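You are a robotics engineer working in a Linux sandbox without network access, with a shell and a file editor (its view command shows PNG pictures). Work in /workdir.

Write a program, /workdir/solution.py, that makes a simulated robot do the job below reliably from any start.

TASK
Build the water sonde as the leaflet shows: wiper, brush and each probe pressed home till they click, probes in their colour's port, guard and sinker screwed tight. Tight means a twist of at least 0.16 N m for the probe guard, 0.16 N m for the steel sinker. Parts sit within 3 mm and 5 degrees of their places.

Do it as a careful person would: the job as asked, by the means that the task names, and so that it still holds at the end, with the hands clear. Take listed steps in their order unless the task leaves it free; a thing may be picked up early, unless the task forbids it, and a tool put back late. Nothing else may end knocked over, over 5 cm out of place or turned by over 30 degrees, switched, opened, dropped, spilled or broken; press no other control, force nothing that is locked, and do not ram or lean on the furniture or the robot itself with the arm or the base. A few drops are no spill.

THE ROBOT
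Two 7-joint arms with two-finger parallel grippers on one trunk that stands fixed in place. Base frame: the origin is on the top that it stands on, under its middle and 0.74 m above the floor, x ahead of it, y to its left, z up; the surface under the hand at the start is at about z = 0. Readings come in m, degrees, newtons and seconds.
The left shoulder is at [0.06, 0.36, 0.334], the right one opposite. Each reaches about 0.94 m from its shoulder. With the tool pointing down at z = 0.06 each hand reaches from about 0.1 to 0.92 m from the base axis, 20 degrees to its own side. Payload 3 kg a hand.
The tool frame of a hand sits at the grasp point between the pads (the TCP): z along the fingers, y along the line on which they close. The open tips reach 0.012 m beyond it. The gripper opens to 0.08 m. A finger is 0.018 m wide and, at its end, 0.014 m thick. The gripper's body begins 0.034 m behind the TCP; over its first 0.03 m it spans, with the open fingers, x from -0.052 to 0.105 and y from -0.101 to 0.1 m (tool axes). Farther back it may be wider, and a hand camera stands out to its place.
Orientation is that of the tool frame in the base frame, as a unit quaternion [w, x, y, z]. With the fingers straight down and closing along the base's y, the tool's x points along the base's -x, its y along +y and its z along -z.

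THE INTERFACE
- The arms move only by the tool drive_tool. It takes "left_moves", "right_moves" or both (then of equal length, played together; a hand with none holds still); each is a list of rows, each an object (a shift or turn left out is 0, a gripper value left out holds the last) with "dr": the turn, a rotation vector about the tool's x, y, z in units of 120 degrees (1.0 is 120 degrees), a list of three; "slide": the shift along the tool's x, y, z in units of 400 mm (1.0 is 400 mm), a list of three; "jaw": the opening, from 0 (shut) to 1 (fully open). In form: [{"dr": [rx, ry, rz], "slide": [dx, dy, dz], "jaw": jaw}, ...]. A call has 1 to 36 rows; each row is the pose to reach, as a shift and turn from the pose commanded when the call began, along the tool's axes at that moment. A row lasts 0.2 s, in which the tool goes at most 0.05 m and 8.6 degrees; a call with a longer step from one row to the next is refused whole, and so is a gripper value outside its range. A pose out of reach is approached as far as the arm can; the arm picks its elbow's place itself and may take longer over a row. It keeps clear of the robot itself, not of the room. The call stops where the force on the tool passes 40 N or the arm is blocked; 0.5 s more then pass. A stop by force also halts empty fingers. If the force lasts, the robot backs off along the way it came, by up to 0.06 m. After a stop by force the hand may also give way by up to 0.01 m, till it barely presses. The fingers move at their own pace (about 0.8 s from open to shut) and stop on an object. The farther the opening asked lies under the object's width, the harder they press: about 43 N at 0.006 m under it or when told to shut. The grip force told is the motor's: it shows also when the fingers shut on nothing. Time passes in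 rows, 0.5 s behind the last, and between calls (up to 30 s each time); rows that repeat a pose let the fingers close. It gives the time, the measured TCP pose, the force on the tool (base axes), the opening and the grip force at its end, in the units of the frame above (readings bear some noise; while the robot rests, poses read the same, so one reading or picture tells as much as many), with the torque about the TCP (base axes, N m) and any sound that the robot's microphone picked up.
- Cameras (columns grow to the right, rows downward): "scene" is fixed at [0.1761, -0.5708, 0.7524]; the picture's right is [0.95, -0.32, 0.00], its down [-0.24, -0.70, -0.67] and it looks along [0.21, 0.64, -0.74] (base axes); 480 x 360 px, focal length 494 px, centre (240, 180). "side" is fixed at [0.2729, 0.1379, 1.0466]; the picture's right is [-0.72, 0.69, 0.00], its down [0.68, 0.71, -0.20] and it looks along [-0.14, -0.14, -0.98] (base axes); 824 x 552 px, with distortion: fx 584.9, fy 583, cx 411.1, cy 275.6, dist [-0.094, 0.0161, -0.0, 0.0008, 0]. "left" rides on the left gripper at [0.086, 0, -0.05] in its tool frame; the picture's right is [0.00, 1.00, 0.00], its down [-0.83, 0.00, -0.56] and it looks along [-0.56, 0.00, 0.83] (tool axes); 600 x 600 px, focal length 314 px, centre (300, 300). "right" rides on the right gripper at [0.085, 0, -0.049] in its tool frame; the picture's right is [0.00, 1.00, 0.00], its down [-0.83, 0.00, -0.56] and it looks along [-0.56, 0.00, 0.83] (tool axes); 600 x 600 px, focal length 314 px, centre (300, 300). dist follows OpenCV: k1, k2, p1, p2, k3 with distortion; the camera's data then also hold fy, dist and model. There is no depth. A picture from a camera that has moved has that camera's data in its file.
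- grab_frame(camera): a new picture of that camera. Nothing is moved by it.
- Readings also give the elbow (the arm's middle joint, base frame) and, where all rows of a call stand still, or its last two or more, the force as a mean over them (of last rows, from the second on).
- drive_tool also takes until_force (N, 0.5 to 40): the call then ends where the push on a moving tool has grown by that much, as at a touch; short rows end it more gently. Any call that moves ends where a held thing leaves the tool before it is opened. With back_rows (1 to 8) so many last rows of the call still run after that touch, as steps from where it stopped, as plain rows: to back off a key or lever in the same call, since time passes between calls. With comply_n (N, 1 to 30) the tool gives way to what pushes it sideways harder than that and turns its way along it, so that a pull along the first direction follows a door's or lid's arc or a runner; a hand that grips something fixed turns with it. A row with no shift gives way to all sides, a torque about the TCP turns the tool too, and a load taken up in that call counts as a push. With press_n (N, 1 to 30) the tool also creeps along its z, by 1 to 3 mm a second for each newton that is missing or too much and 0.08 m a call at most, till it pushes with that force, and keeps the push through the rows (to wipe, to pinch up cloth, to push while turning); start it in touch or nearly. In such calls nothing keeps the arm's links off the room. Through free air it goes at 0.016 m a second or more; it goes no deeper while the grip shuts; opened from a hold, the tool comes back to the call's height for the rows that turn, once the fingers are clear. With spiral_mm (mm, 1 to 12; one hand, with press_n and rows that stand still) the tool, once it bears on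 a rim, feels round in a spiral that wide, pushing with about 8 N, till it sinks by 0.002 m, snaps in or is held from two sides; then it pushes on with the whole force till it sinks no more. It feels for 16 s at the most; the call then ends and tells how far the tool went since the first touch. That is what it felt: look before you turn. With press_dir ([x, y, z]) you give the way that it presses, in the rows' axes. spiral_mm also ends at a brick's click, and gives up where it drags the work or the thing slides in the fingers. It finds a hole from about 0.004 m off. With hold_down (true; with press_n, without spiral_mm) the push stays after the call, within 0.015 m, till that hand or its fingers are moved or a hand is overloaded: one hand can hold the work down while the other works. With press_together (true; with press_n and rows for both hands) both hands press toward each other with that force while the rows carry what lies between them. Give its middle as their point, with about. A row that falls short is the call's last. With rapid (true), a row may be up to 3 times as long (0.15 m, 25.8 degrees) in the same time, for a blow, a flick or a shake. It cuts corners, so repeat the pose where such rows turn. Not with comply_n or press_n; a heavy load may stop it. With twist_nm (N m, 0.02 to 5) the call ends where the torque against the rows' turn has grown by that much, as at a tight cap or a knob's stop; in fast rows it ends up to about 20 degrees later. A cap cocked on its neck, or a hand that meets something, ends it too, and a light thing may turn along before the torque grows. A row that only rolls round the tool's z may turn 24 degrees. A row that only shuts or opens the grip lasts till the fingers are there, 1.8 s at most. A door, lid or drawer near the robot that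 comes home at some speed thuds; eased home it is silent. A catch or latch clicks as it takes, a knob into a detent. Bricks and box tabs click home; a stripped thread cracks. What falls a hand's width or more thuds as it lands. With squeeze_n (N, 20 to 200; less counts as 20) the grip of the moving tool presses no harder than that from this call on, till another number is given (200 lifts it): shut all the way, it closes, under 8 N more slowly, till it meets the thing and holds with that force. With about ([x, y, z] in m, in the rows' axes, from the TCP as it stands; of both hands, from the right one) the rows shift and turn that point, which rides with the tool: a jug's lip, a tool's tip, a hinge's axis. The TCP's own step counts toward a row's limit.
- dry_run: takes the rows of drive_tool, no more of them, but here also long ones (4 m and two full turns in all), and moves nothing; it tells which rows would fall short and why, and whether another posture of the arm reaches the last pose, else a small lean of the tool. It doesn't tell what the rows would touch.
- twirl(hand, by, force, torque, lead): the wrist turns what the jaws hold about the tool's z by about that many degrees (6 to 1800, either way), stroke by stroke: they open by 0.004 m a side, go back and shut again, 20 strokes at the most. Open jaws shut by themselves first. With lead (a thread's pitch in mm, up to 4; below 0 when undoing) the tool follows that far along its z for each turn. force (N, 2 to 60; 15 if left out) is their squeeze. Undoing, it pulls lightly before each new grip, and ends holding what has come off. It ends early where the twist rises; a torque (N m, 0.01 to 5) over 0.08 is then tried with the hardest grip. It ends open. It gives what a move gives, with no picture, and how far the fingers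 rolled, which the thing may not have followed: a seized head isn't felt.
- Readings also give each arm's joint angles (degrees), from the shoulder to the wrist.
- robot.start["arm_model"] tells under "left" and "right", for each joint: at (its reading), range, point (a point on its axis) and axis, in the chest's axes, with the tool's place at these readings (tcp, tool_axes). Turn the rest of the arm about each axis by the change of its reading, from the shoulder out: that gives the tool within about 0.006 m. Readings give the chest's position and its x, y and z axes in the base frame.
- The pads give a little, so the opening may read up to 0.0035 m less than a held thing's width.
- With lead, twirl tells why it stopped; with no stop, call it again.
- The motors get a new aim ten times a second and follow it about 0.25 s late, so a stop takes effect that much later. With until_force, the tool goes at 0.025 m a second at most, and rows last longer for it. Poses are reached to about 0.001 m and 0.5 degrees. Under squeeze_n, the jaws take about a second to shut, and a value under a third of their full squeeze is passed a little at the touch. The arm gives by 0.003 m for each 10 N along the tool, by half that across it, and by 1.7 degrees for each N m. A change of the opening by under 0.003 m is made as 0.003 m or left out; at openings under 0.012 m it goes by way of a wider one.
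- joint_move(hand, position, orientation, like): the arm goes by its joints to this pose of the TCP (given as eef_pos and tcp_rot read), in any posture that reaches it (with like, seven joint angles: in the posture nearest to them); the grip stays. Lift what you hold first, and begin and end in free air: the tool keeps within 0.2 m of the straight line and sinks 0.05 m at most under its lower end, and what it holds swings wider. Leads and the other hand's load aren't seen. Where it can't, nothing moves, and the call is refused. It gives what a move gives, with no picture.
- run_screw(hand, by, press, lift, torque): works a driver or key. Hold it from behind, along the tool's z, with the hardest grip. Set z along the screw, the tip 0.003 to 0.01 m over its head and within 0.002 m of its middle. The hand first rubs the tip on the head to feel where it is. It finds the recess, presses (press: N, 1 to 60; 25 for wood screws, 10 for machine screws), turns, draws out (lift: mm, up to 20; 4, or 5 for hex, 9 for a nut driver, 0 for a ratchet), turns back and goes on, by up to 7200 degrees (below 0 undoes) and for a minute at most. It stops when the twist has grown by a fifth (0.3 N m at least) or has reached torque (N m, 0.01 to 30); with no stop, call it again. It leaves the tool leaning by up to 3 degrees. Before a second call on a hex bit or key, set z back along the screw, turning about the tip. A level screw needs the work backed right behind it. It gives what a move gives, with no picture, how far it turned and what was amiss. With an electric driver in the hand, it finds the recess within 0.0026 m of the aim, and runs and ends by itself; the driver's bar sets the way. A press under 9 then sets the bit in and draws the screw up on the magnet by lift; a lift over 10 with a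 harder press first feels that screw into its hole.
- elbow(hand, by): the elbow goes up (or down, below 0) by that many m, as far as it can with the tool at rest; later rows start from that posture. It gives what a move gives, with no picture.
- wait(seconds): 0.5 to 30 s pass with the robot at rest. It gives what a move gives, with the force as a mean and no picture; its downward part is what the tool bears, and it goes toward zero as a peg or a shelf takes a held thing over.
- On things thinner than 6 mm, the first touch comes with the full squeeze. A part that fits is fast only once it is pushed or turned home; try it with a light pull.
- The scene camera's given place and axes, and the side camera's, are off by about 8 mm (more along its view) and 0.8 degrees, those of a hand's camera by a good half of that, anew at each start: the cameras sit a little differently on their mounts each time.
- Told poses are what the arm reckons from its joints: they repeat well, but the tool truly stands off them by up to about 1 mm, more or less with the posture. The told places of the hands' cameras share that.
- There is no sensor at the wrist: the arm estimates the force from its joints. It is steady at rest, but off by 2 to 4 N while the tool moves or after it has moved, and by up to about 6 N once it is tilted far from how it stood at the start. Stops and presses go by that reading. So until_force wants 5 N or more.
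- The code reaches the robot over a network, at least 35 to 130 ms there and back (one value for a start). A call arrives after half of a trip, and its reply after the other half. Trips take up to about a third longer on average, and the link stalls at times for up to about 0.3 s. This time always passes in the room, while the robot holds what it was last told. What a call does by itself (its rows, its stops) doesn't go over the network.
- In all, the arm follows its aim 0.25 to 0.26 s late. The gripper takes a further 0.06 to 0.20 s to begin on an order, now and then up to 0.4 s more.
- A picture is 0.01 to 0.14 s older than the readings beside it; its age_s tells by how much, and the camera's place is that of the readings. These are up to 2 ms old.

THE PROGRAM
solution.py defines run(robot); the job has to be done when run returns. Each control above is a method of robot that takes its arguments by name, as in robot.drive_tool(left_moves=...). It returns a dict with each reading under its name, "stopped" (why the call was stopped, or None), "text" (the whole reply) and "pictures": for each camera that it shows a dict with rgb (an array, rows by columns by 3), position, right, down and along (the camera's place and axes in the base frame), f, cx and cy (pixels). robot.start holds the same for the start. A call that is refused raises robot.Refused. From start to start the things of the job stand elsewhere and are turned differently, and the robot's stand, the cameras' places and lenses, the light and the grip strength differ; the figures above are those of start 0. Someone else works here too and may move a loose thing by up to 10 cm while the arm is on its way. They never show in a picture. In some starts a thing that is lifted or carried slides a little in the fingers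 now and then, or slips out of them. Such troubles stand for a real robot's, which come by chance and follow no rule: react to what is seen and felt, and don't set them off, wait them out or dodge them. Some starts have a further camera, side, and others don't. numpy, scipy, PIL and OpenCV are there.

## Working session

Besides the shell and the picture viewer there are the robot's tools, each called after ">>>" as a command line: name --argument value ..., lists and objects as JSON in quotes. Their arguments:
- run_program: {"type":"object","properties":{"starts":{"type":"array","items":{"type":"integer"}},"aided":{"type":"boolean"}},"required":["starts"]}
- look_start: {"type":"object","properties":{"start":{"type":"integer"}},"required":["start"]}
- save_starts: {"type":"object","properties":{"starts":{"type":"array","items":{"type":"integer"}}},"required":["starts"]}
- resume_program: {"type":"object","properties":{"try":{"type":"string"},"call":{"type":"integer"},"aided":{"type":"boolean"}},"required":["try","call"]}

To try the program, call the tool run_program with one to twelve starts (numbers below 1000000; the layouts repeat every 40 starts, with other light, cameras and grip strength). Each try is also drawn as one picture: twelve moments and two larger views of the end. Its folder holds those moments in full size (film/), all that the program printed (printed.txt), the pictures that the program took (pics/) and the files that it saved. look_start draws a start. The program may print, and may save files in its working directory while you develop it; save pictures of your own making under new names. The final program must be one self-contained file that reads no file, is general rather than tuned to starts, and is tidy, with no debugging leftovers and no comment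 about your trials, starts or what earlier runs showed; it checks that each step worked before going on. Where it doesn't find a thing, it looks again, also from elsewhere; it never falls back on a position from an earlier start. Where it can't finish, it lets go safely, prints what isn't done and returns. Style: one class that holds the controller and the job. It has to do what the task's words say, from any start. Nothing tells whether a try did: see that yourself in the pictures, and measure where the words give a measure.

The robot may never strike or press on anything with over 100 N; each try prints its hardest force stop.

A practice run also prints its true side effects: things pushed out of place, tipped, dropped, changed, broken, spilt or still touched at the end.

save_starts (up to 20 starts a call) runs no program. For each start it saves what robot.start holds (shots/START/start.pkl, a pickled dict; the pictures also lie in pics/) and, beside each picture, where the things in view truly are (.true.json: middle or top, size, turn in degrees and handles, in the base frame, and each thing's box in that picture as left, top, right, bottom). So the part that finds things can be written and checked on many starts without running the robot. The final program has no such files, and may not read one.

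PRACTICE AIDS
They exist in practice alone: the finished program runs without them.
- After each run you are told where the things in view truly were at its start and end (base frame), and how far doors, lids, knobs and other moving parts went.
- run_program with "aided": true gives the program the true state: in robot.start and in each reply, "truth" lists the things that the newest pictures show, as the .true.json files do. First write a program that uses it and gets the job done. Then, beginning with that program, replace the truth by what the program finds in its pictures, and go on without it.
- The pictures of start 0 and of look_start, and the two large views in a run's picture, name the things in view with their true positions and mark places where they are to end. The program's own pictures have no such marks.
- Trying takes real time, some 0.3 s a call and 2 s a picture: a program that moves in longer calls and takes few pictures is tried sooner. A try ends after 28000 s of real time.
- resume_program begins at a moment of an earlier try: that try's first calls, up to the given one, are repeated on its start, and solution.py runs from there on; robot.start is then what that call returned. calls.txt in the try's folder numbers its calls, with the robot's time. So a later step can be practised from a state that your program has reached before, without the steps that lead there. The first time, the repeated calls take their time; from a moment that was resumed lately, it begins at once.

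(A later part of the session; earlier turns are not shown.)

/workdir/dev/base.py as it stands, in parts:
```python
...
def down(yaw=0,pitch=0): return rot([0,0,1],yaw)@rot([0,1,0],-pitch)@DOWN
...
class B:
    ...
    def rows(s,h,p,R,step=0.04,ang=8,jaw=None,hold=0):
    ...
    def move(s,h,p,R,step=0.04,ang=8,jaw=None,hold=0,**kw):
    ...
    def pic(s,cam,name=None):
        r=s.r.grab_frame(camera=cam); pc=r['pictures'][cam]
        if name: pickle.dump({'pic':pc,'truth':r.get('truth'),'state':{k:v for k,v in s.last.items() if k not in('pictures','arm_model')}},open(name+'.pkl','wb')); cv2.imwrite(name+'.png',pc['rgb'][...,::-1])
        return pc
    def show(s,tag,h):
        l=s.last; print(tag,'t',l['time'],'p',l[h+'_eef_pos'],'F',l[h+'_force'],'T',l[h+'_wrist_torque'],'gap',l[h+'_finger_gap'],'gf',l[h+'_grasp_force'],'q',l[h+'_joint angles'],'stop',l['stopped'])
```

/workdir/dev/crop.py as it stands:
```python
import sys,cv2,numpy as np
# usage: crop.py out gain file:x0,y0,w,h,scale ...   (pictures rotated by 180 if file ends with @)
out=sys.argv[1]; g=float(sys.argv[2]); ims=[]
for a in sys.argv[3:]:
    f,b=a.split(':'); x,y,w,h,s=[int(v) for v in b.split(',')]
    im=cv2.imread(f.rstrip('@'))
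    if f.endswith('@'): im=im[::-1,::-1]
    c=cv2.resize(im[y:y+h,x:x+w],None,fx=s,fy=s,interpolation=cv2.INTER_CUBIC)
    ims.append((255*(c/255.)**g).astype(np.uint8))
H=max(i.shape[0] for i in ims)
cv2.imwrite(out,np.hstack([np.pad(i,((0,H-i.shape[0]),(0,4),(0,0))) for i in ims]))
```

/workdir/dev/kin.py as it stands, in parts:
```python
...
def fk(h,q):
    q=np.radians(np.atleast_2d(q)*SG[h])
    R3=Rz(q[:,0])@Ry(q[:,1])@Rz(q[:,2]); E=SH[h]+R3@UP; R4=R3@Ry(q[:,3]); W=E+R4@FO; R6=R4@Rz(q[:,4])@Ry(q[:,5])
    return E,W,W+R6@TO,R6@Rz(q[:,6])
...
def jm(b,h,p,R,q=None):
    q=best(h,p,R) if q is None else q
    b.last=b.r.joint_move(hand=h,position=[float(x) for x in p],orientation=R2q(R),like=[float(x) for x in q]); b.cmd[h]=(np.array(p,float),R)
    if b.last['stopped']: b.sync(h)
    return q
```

View /tmp/m.png

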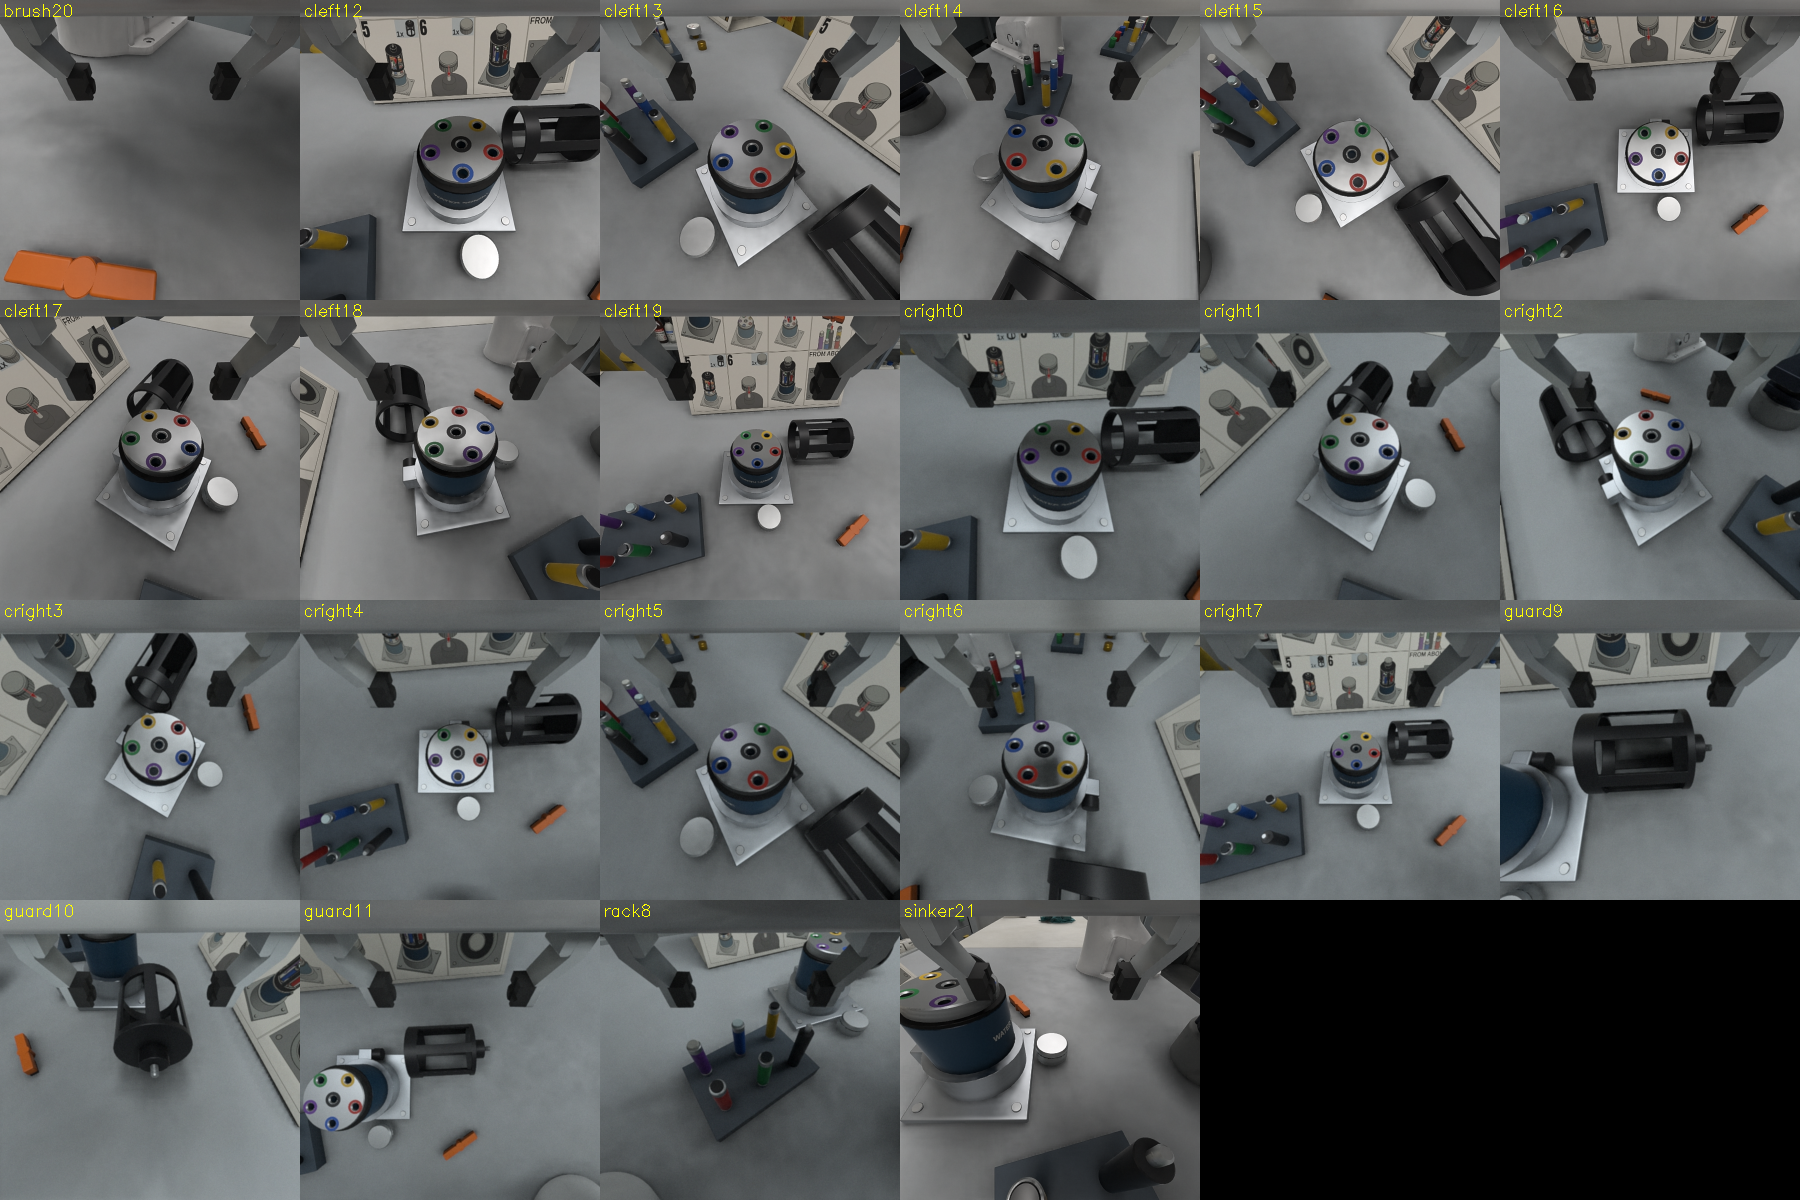

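```bash
cd /workdir; cat > dev/ba.py <<'E'
import sys,glob; sys.path.insert(0,'/workdir/dev')
from base import *
from scipy.optimize import least_squares
np.set_printoptions(precision=4,suppress=True,linewidth=200)
HUE={'red':0,'yellow':47,'green':135,'blue':218,'purple':275}
def cam(pc,x=np.zeros(6)):
    R=np.stack([pc['right'],pc['down'],pc['along']],1); u,_,vt=np.linalg.svd(R); R=u@vt
    return pc['position']+R@x[:3],R@Rot.from_rotvec(x[3:]).as_matrix()
def proj(pc,P,x=np.zeros(6)):
    c,R=cam(pc,x); v=(np.asarray(P)-c)@R
    return v[...,:2]/v[...,2:]*pc['f']+[pc['cx']-.5,pc['cy']-.5]
def back(pc,uv,z,x=np.zeros(6)):
    c,R=cam(pc,x); uv=np.asarray(uv,float); d=np.concatenate([(uv-[pc['cx']-.5,pc['cy']-.5])/pc['f'],np.ones(uv.shape[:-1]+(1,))],-1)@R.T
    return c+d*((z-c[2])/d[...,2:])
def rect(pc,c,half,res,x=np.zeros(6),img=None):
    g=np.arange(-half,half+res/2,res); X,Y=np.meshgrid(g,g)
    uv=proj(pc,np.stack([c[0]+X,c[1]+Y,c[2]+0*X],-1),x).astype(np.float32)
    return cv2.remap(pc['rgb'] if img is None else img,uv[...,0],uv[...,1],cv2.INTER_LINEAR),X,Y
def rings(pc,c):
    rgb=pc['rgb'].astype(np.float32); w=np.median(rgb[250:].reshape(-1,3),0) if 0 else np.median(rgb[:450].reshape(-1,3)/rgb[:450].reshape(-1,3).mean(1,keepdims=True).clip(1),0)
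    im,X,Y=rect(pc,c,0.055,0.00025,img=rgb/w)
    hsv=cv2.cvtColor(im/255,cv2.COLOR_RGB2HSV); ch=im.max(2)-im.min(2); out={}
    for n,h in HUE.items():
        m=(abs((hsv[...,0]-h+180)%360-180)<20)&(ch>18)&(hsv[...,1]>0.2)
        k=cv2.filter2D(m.astype(np.float32),-1,(np.hypot(*np.mgrid[-32:33,-32:33])<32).astype(np.float32)*np.where(np.hypot(*np.mgrid[-32:33,-32:33])>19,1,-1).astype(np.float32))
        j,i=np.unravel_index(k.argmax(),k.shape); cx,cy=i,j
        for it in range(3):
            a=np.linspace(0,2*np.pi,48,endpoint=False); r=np.arange(12,42,0.5)
            pr=cv2.remap(cv2.GaussianBlur(ch,(0,0),1),(cx+np.cos(a)[:,None]*r).astype(np.float32),(cy+np.sin(a)[:,None]*r).astype(np.float32),cv2.INTER_LINEAR)
            pk=pr[:,18:36].max(1,keepdims=True); wv=np.clip(pr/pk-0.3,0,0.5); rm=(wv*r).sum(1)/wv.sum(1)
            A=np.stack([np.cos(a),np.sin(a),np.ones_like(a)],1); s=np.linalg.lstsq(A,rm,rcond=None)[0]; cx+=s[0]; cy+=s[1]
        P=[c[0]-0.055+cx*0.00025,c[1]-0.055+cy*0.00025,c[2]]
        out[n]=(proj(pc,P),s[2]*0.25,np.std(rm-A@s)*0.25,np.median(hsv[...,0][m&(np.hypot(X-P[0]+c[0],Y-P[1]+c[1])<0.008)]))
    return out
if __name__=='__main__':
  for h in('right','left'):
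    ds=[pickle.load(open(f,'rb')) for f in sorted(glob.glob(f'runs/006_start0/c{h}*.pkl'))]
    c=np.array([0.298,-0.001,0.098]); 
    for rep in range(2):
      obs=[rings(d['pic'],c) for d in ds]
      def res(v):
        P=np.c_[v[7:].reshape(5,2),np.full(5,v[6])]
        return np.concatenate([(proj(d['pic'],P,v[:6])-[o[n][0] for n in HUE]).ravel() for d,o in zip(ds,obs)]+[v[:3]/0.005*0.5,v[3:6]/0.01*0.5])
      v0=np.r_[np.zeros(6),c[2],np.tile(c[:2],5)]; r=least_squares(res,v0,x_scale=0.001); v=r.x
      P=v[7:].reshape(5,2); c=np.r_[P.mean(0),v[6]]
    print(h,'t mm',v[:3]*1e3,'r deg',np.degrees(v[3:6]),'c',c,'rad',np.linalg.norm(P-c[:2],axis=1),'ang',np.degrees(np.arctan2(*(P-c[:2]).T[::-1])))
    print('sd',np.sqrt(np.diag(np.linalg.inv(r.jac.T@r.jac)))[:7]*0.5e3)
    e=r.fun[:-6].reshape(-1,5,2); print('mean err per view',e.mean(1).round(2).tolist(),'within',(e-e.mean(1,keepdims=True)).std())
    print({n:np.round(np.mean([o[n][1:] for o in obs],0),2) for n in HUE})
    np.save(f'/tmp/cal0_{h}.npy',v[:6])
E
python3 dev/ba.py
```

```text
right t mm [  0.6685   2.0309 -11.7729] r deg [0.0882 0.2488 0.3259] c [0.2904 0.0002 0.1055] rad [0.0289 0.0289 0.0289 0.0289 0.0289] ang [-108.0416  -36.1118   35.915   179.9383  107.8961]
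sd [0.2824 0.3622 1.9275 1.6727 1.6941 6.2972 0.3522]
mean err per view [[-0.09, -0.02], [-0.01, -0.08], [0.06, -0.01], [0.08, -0.08], [0.19, 0.08], [-0.24, -0.11], [0.17, 0.24], [-0.15, -0.01]] within 0.10348949738066796
{'red': array([6.33, 0.06, 2.54]), 'yellow': array([ 6.32,  0.06, 41.03]), 'green': array([  6.3 ,   0.08, 133.5 ]), 'blue': array([  6.33,   0.07, 224.11]), 'purple': array([  6.33,   0.07, 271.26])}
left t mm [ 2.4275 -2.1703 -6.5955] r deg [-0.2868 -0.1538  0.3136] c [ 0.289 -0.001  0.105] rad [0.0289 0.0289 0.0289 0.0289 0.0289] ang [-108.0817  -36.0734   35.8863  179.9308  107.9225]
sd [0.3018 0.3528 1.8371 1.6353 1.7332 6.0593 0.3358]
mean err per view [[0.0, -0.02], [-0.32, 0.25], [0.29, 0.1], [0.14, -0.16], [-0.12, 0.15], [0.05, -0.1], [-0.04, -0.23], [-0.02, 0.01]] within 0.08232677168337756
{'red': array([6.68, 0.04, 2.68]), 'yellow': array([ 6.67,  0.05, 42.22]), 'green': array([  6.65,   0.06, 133.38]), 'blue': array([  6.69,   0.05, 223.47]), 'purple': array([  6.68,   0.05, 272.37])}
```

```bash
cd /workdir; cat > dev/ov.py <<'E'
from ba import *
def circ(c,ax,r,n=72):
    ax=np.array(ax,float); u=np.cross(ax,[0.3,0.5,0.81]); u/=np.linalg.norm(u); v=np.cross(ax,u); a=np.linspace(0,2*np.pi,n)
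    return np.array(c)+r*(np.cos(a)[:,None]*u+np.sin(a)[:,None]*v)
def overlay(pc,x,curves,box=None,s=4,g=0.55):
    uvs=[proj(pc,c,x) for c in curves]
    if box is None:
        a=np.vstack(uvs); lo=np.clip(a.min(0)-15,0,590).astype(int); hi=np.clip(a.max(0)+15,10,600).astype(int)
    else: lo,hi=np.array(box[:2]),np.array(box[2:])
    im=(255*(pc['rgb'][lo[1]:hi[1],lo[0]:hi[0],::-1]/255.)**g).astype(np.uint8); im=cv2.resize(im,None,fx=s,fy=s,interpolation=cv2.INTER_CUBIC)
    for uv in uvs:
        for p in (uv-lo+.5)*s-.5: cv2.circle(im,(int(round(p[0])),int(round(p[1]))),1,(0,255,255),-1)
    return im[::-1,::-1]
def row(ims,out='/tmp/m.png'):
    H=max(i.shape[0] for i in ims); cv2.imwrite(out,np.hstack([np.pad(i,((0,H-i.shape[0]),(0,4),(0,0))) for i in ims]))
def ld(f): return pickle.load(open(f,'rb'))['pic']
E
cat > /tmp/a.py <<'E'
import sys; sys.path.insert(0,'dev')
from ov import *
x=np.load('/tmp/cal0_right.npy'); xl=np.load('/tmp/cal0_left.npy')
ax=np.array([np.sin(np.radians(-6)),-np.cos(np.radians(6)),0]); o=np.array([0.354,-0.145,0.0425])-0.0655*ax
cs=[circ(o+a*ax,ax,r,40) for a,r in[(0,0.0425),(0,0.0385),(0.02,0.0425),(0.099,0.0425),(0.104,0.0425),(0.104,0.015),(0.120,0.015),(0.131,0.003)]]
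row([overlay(ld(f'runs/006_start0/{n}.pkl'),x,cs,s=s) for n,s in(('guard9',3),('guard10',3),('guard11',3))])
ims=[]
pc=ld('runs/004_start0/v2.pkl')
cs=[circ([0.170,0.113,z],[0,0,1],r,16) for z,r in[(0.022,0.0075),(0.084,0.0075),(0.094,0.003)]]
for p in[(0.206,0.174),(0.146,0.211),(0.218,0.125),(0.158,0.162),(0.195,0.222)]: cs+=[circ([*p,z],[0,0,1],r,16) for z,r in[(0.022,0.007),(0.074,0.007),(0.084,0.005)]]
ims=[overlay(pc,x,cs,s=4),overlay(ld('runs/006_start0/cright2.pkl'),x,[circ([0.29,-0.0004,z],[0,0,1],r,60) for z,r in[(0.105,0.037),(0.1,0.039),(0.09,0.039),(0.085,0.0425),(0.035,0.05),(0.006,0.05)]],s=4)]
row(ims,'/tmp/m2.png')
E
python3 /tmp/a.py
```

```text
(no output)
```

View /tmp/m.png

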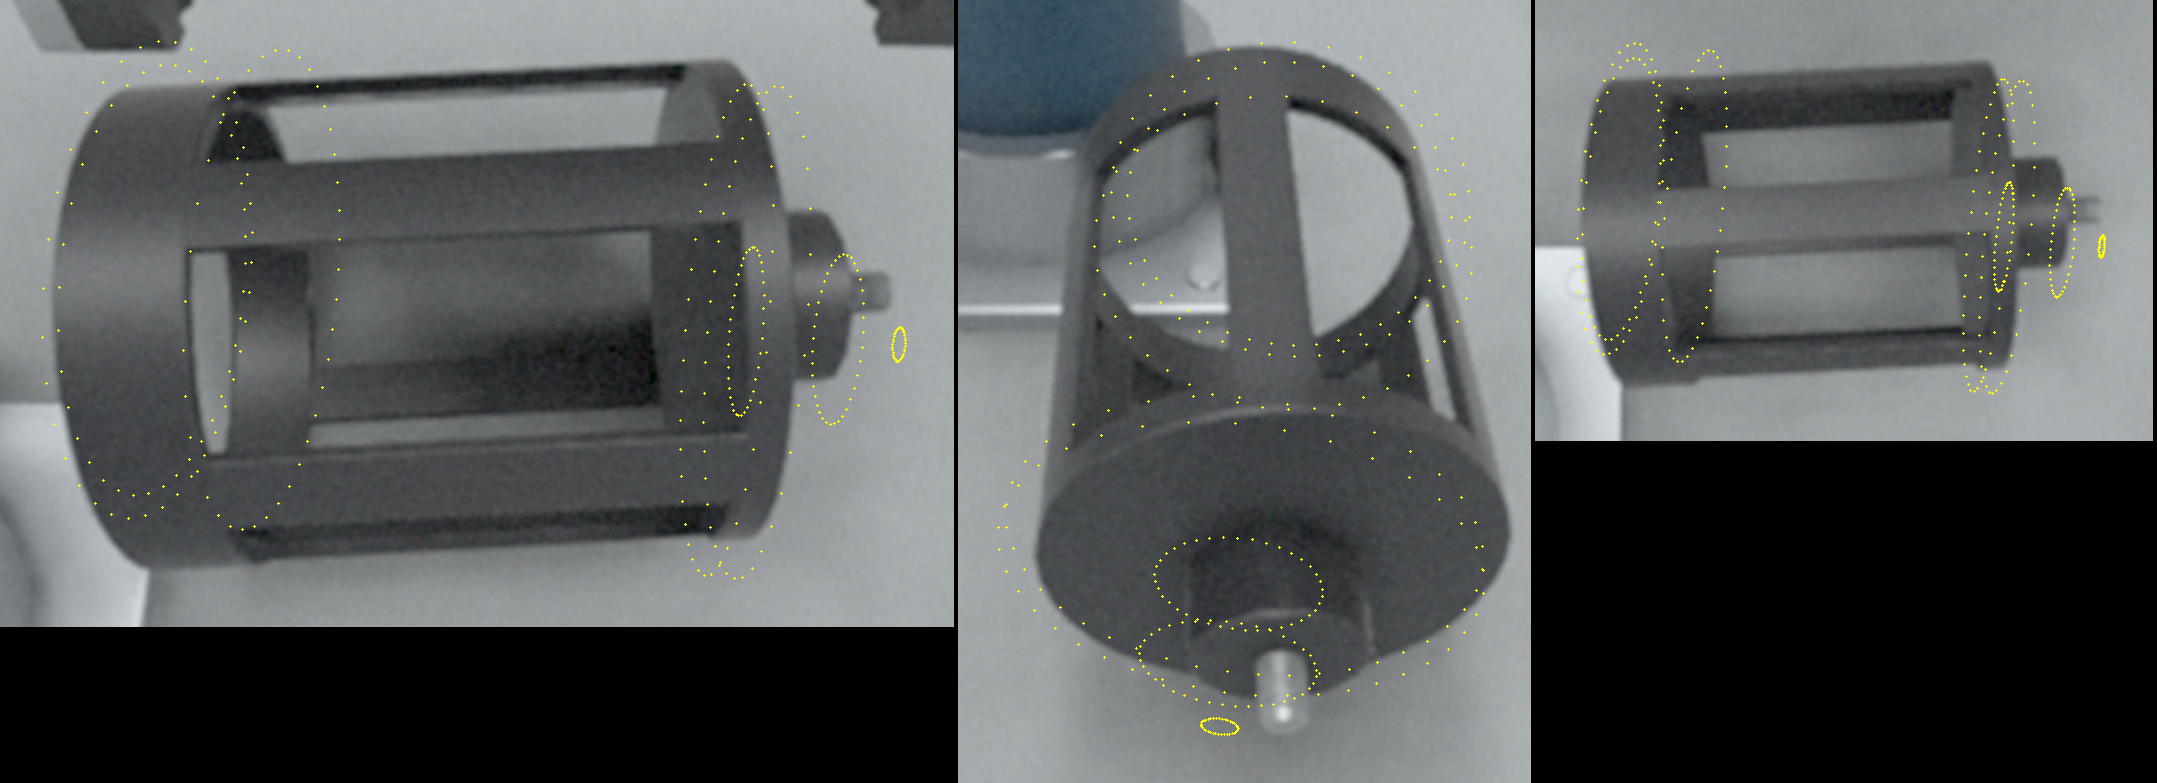

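View /tmp/m2.png

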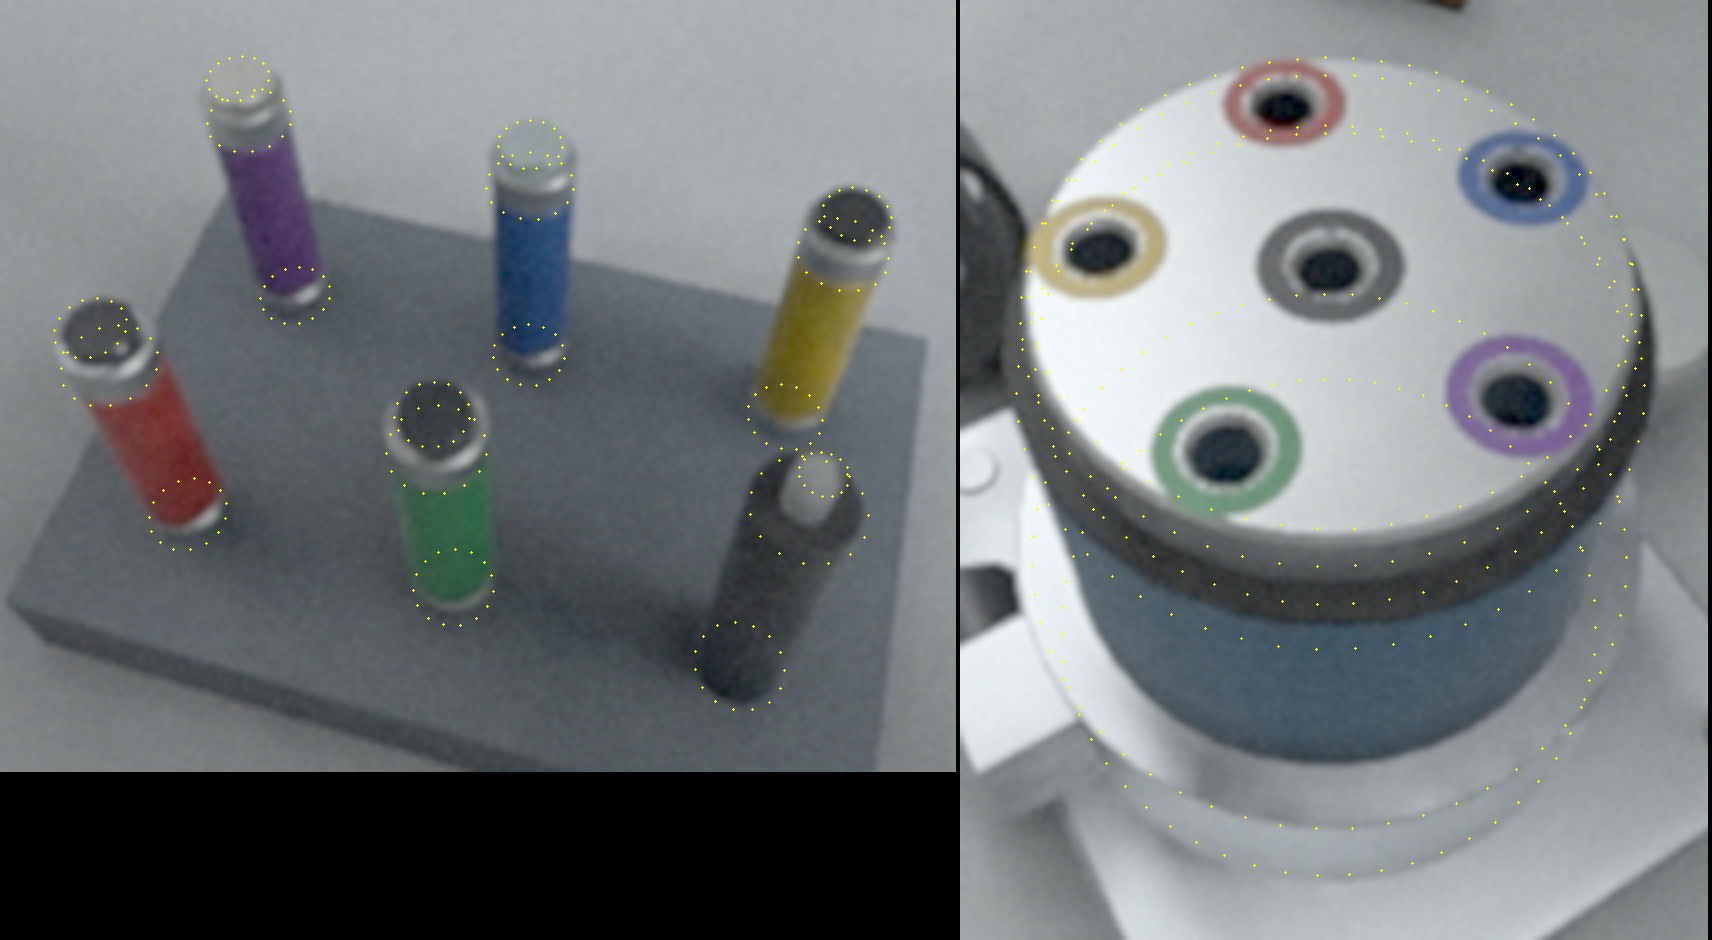

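```bash
cd /workdir; cat > /tmp/a.py <<'E'
import sys; sys.path.insert(0,'dev')
from ov import *
x=np.load('/tmp/cal0_right.npy'); xl=np.load('/tmp/cal0_left.npy')
yw=np.radians(1.6)
ax=np.array([np.sin(yw),-np.cos(yw),0]); o=np.array([0.3538,-0.145,0.0425])-0.0655*ax
cs=[circ(o+a*ax,ax,r,40) for a,r in[(0,0.0425),(0,0.039),(0.02,0.0425),(0.099,0.0425),(0.105,0.0425),(0.105,0.015),(0.119,0.015),(0.131,0.004)]]
side=np.cross(ax,[0,0,1])
for k in range(6):
  for d in(-9.5,9.5):
    a=np.radians(60*k+d+1); cs.append(np.linspace(o+0.02*ax,o+0.099*ax,20)+0.0425*(np.cos(a)*np.array([0,0,1])+np.sin(a)*side))
row([overlay(ld(f'runs/006_start0/{n}.pkl'),x,cs,s=s) for n,s in(('guard9',3),('guard10',3),('guard11',3))])
E
python3 /tmp/a.py;python3 dev/crop.py /tmp/m2.png 0.6 runs/006_start0/brush20.png@:0,480,330,120,3 runs/006_start0/sinker21.png@:260,240,90,100,4 runs/006_start0/brush20.png@:110,110,100,110,5 
```

```text
(no output)
```

View /tmp/m.png

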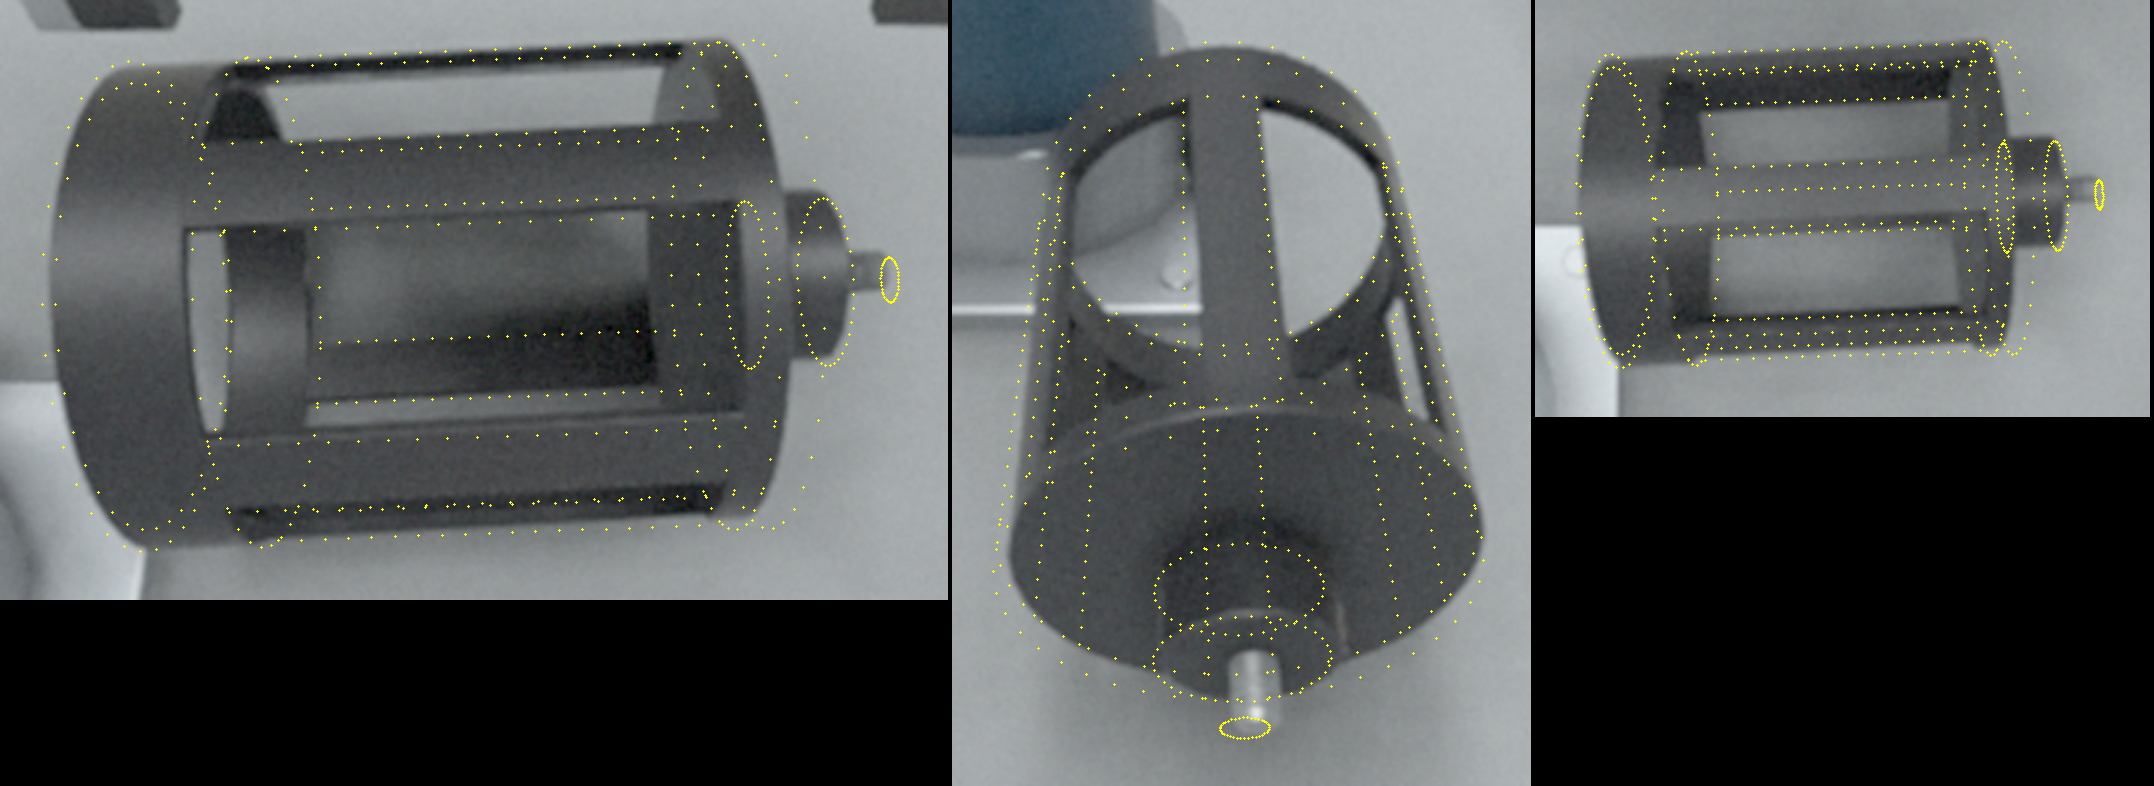

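View /tmp/m2.png

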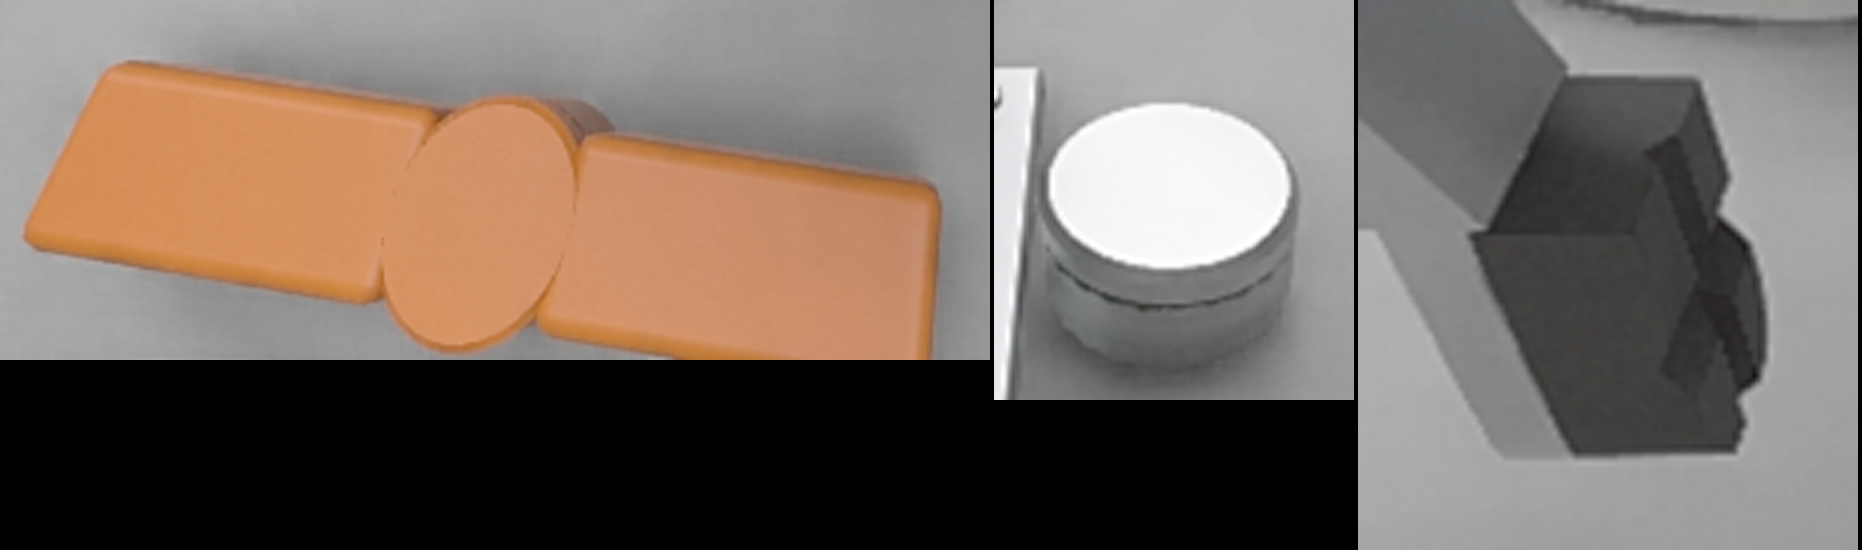

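```bash
cd /workdir; cat >> dev/base.py <<'E'
def log(b,tag,h):
    l=b.last; known=('time','left_','right_','chest','left j','right j')
    extra=[x for x in l['text'].split('\n') if not x.startswith(known)]
    print(f"{tag:10s} t{l['time']} p{l[h+'_eef_pos']} F{l[h+'_force']} T{l[h+'_wrist_torque']} gap{l[h+'_finger_gap']} gf{l[h+'_grasp_force']}",extra,{k:l[k] for k in l if not k.startswith(known) and k not in('text','pictures','truth','arm_model') and l[k]})
def thing(b,name,cam='side'):
    for t in b.r.grab_frame(camera=cam)['truth']:
        if t['name']==name: return t
E
cat > dev/ex3.py <<'E'
def park(b,h):
    q=np.array([60,0,-100,100,0,80,0.]); E,W,p,R=fk(h,q); jm(b,h,p[0],R[0],q); b.show('park',h)
def run(robot):
    b=B(robot); np.set_printoptions(precision=1,suppress=True,linewidth=200); h='right'
    park(b,'left')
    S=np.array([0.2904,0.0002,0.105])
    T={t['name']:t for t in robot.start['truth']}
    for name,ang,off,yaw in [('wiper motor',None,0,0),('oxygen probe',-36,0,-36),('turbidity probe',36,0.001,36),('acidity probe',180,0.002,0),('conductivity probe',-108,0.003,72),('nitrate probe',108,0.0015,-72)]:
        c=np.array(thing(b,name)['centre']); zg=0.072 if ang is None else 0.068
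        R=down(-30); p=np.array([c[0],c[1],zg])
        if ang is None:
            jm(b,h,p+[0,0,0.13],R)
            r=robot.dry_run(right_moves=b.rows(h,p,R)); print(r)
            r=robot.dry_run(right_moves=b.rows(h,[0.08,0.25,0.1],R,step=0.1)); print(r)
        else: b.move(h,p+[0,0,0.13],R)
        b.move(h,p+[0,0,0.04],R,jaw=0.4); b.pic(h,'pre_'+name[:3]); b.move(h,p,R,step=0.02); log(b,'at',h)
        b.move(h,p,R,jaw=0); log(b,'shut',h)
        b.move(h,p+[0,0,0.03],R,step=0.01); log(b,'lift',h)
        up=0.13 if ang is None else 0.18
        b.move(h,p+[0,0,up],R); b.pic(h,'held_'+name[:3])
        port=S+(0 if ang is None else 0.029*np.array([np.cos(np.radians(ang)),np.sin(np.radians(ang)),0]))
        R=down(yaw); g=port+[0,0,zg-0.01]-off*R[:,0]
        b.move(h,[g[0],g[1],zg+up],R); b.move(h,g+[0,0,0.005],R,hold=2); log(b,'over',h); b.pic(h,'over_'+name[:3])
        b.move(h,g-[0,0,0.015],R,step=0.002,until_force=7); log(b,'touch',h)
        p1=b.cmd[h][0]
        b.move(h,p1,R,hold=8,press_n=30,spiral_mm=4) if off>0.0019 else b.move(h,p1,R,hold=10,press_n=30)
        log(b,'press',h); b.pic(h,'in_'+name[:3])
        p1=b.cmd[h][0]
        b.move(h,p1+[0,0,0.015],R,step=0.002,until_force=38 if 0 else 20); log(b,'unload',h) if 0 else None
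        break
E
python3 - <<'E'
s=open('dev/ex3.py').read()
i=s.index("        b.move(h,p1+[0,0,0.015]")
s=s[:i]+"""        b.move(h,p1,R,jaw=0.3); log(b,'open',h); b.move(h,p1+[0,0,0.06],R); print(thing(b,name),port)
"""
open('dev/ex3.py','w').write(s)
E
cat dev/base.py dev/kin.py dev/ex3.py > solution.py
```

```text
(no output)
```

>>> run_program --starts '[0]' --aided true

```text
start 0: the program ran to its end; ended at 133 s after 111 calls; force stops 1, the hardest at 40 N; side effects: none; picture: runs/007_start0/film.png
truly, at the start (base frame, m): wiper motor middle [0.17, 0.113, 0.052], turned -76.0 degrees; acidity probe middle [0.206, 0.174, 0.047], turned -76.0 degrees; conductivity probe middle [0.146, 0.211, 0.047], turned -76.0 degrees; oxygen probe middle [0.218, 0.125, 0.047], turned -76.0 degrees; turbidity probe middle [0.158, 0.162, 0.047], turned -76.0 degrees; nitrate probe middle [0.195, 0.222, 0.047], turned -76.0 degrees; wiper brush middle [0.186, -0.161, 0.008], turned 125.0 degrees; probe guard middle [0.354, -0.145, 0.043], turned -6.0 degrees; steel sinker middle [0.207, -0.021, 0.011], turned 79.0 degrees; leaflet middle [0.585, -0.033, 0.133], turned -85.0 degrees; bleed knob middle [0.39, 0.46, 0.01], turned -90.0 degrees; vacuum gauge middle [0.4, 0.55, 0.017], turned -90.0 degrees; cartridge block middle [0.27, 0.51, 0.009], turned -90.0 degrees
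truly, at the end (base frame, m): wiper motor middle [0.291, 0.002, 0.135], turned -46.0 degrees; acidity probe middle [0.26, 0.0, 0.13], turned -50.0 degrees; conductivity probe middle [0.146, 0.21, 0.047], turned -76.0 degrees; oxygen probe middle [0.315, -0.015, 0.131], turned -83.0 degrees; turbidity probe middle [0.314, 0.017, 0.13], turned -11.0 degrees; nitrate probe middle [0.195, 0.222, 0.047], turned -76.0 degrees; wiper brush middle [0.186, -0.161, 0.008], turned 125.0 degrees; probe guard middle [0.354, -0.145, 0.043], turned -6.0 degrees; steel sinker middle [0.207, -0.021, 0.011], turned 79.0 degrees; probe block middle [0.182, 0.168, 0.011], turned -76.0 degrees; leaflet middle [0.585, -0.033, 0.133], turned -85.0 degrees; leaflet middle [0.604, 0.74, 0.133], turned -90.0 degrees; extraction cartridge middle [0.295, 0.441, 0.047], turned -90.0 degrees; flow valve middle [0.245, 0.441, 0.025], turned -90.0 degrees
9 (right hand): the force on the tool passed its limit at 40 N (the readings are from after the stop); the commanded pose is now the measured one', 'the right tool went since the first touch': [0.0006, 0.0029, -0.0004], 'stops so far': '1, the hardest at 40 N', 'stopped in row 9 (right hand)': 'the force on the tool passed its limit at 40 N (the readings are from after the stop); the commanded pose is now the measured one'}
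open       t110.1 p[0.2827, -0.0211, 0.1332] F[-6.6, -7.6, 14.4] T[0.22, -0.45, -0.07] gap0.0229 gf0.2 ['stops so far: 1, the hardest at 40 N'] {'stops so far': '1, the hardest at 40 N'}
{'name': 'conductivity probe', 'centre': [0.146, 0.21, 0.047], 'size': [0.014, 0.014, 0.074], 'yaw': -76.0, 'tilt': 0, 'foot_top_z': [0.01, 0.084]} [ 0.3 -0.   0.1]
at         t116.6 p[0.1933, 0.2208, 0.1037] F[1.3, 0.9, 1.1] T[0.01, 0.12, 0.2] gap0.0319 gf0.0 ["right hand out of reach, approached as far as the arm can: row 1 (row 1: the arm would meet the robot's body; short by 0.011 m and 0.0 degrees)", 'stops so far: 1, the hardest at 40 N'] {'right hand out of reach, approached as far as the arm can': "row 1 (row 1: the arm would meet the robot's body; short by 0.011 m and 0.0 degrees)", 'stops so far': '1, the hardest at 40 N'}
shut       t117.7 p[0.1933, 0.2208, 0.1037] F[1.2, 0.9, 1.1] T[0.01, 0.12, 0.21] gap0.0 gf33.3 ['stops so far: 1, the hardest at 40 N'] {'stops so far': '1, the hardest at 40 N'}
lift       t118.9 p[0.1937, 0.2208, 0.1336] F[-1.1, -0.3, -0.2] T[-0.07, -0.1, -0.02] gap0.0 gf33.2 ['stops so far: 1, the hardest at 40 N'] {'stops so far': '1, the hardest at 40 N'}
over       t124.1 p[0.2819, 0.0252, 0.2044] F[0.3, 0.8, 2.2] T[-0.05, 0.11, 0.15] gap0.0 gf33.1 ['stops so far: 1, the hardest at 40 N'] {'stops so far': '1, the hardest at 40 N'}
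touch      t126.8 p[0.281, 0.0256, 0.1849] F[-1.0, 1.5, 0.9] T[-0.08, -0.05, 0.1] gap0.0 gf33.1 ['stops so far: 1, the hardest at 40 N'] {'stops so far': '1, the hardest at 40 N'}
press      t129.5 p[0.2829, 0.0261, 0.144] F[-2.5, -0.1, 28.0] T[-0.55, 0.25, 0.25] gap0.0 gf33.3 ['stops so far: 1, the hardest at 40 N'] {'stops so far': '1, the hardest at 40 N'}
open       t131.5 p[0.2813, 0.0252, 0.134] F[-0.3, 1.1, 0.8] T[-0.18, 0.12, 0.2] gap0.0241 gf0.0 ['stops so far: 1, the hardest at 40 N'] {'stops so far': '1, the hardest at 40 N'}
{'name': 'nitrate probe', 'centre': [0.195, 0.222, 0.047], 'size': [0.014, 0.014, 0.074], 'yaw': -76.0, 'tilt': 0, 'foot_top_z': [0.01, 0.084]} [0.3 0.  0.1]
```

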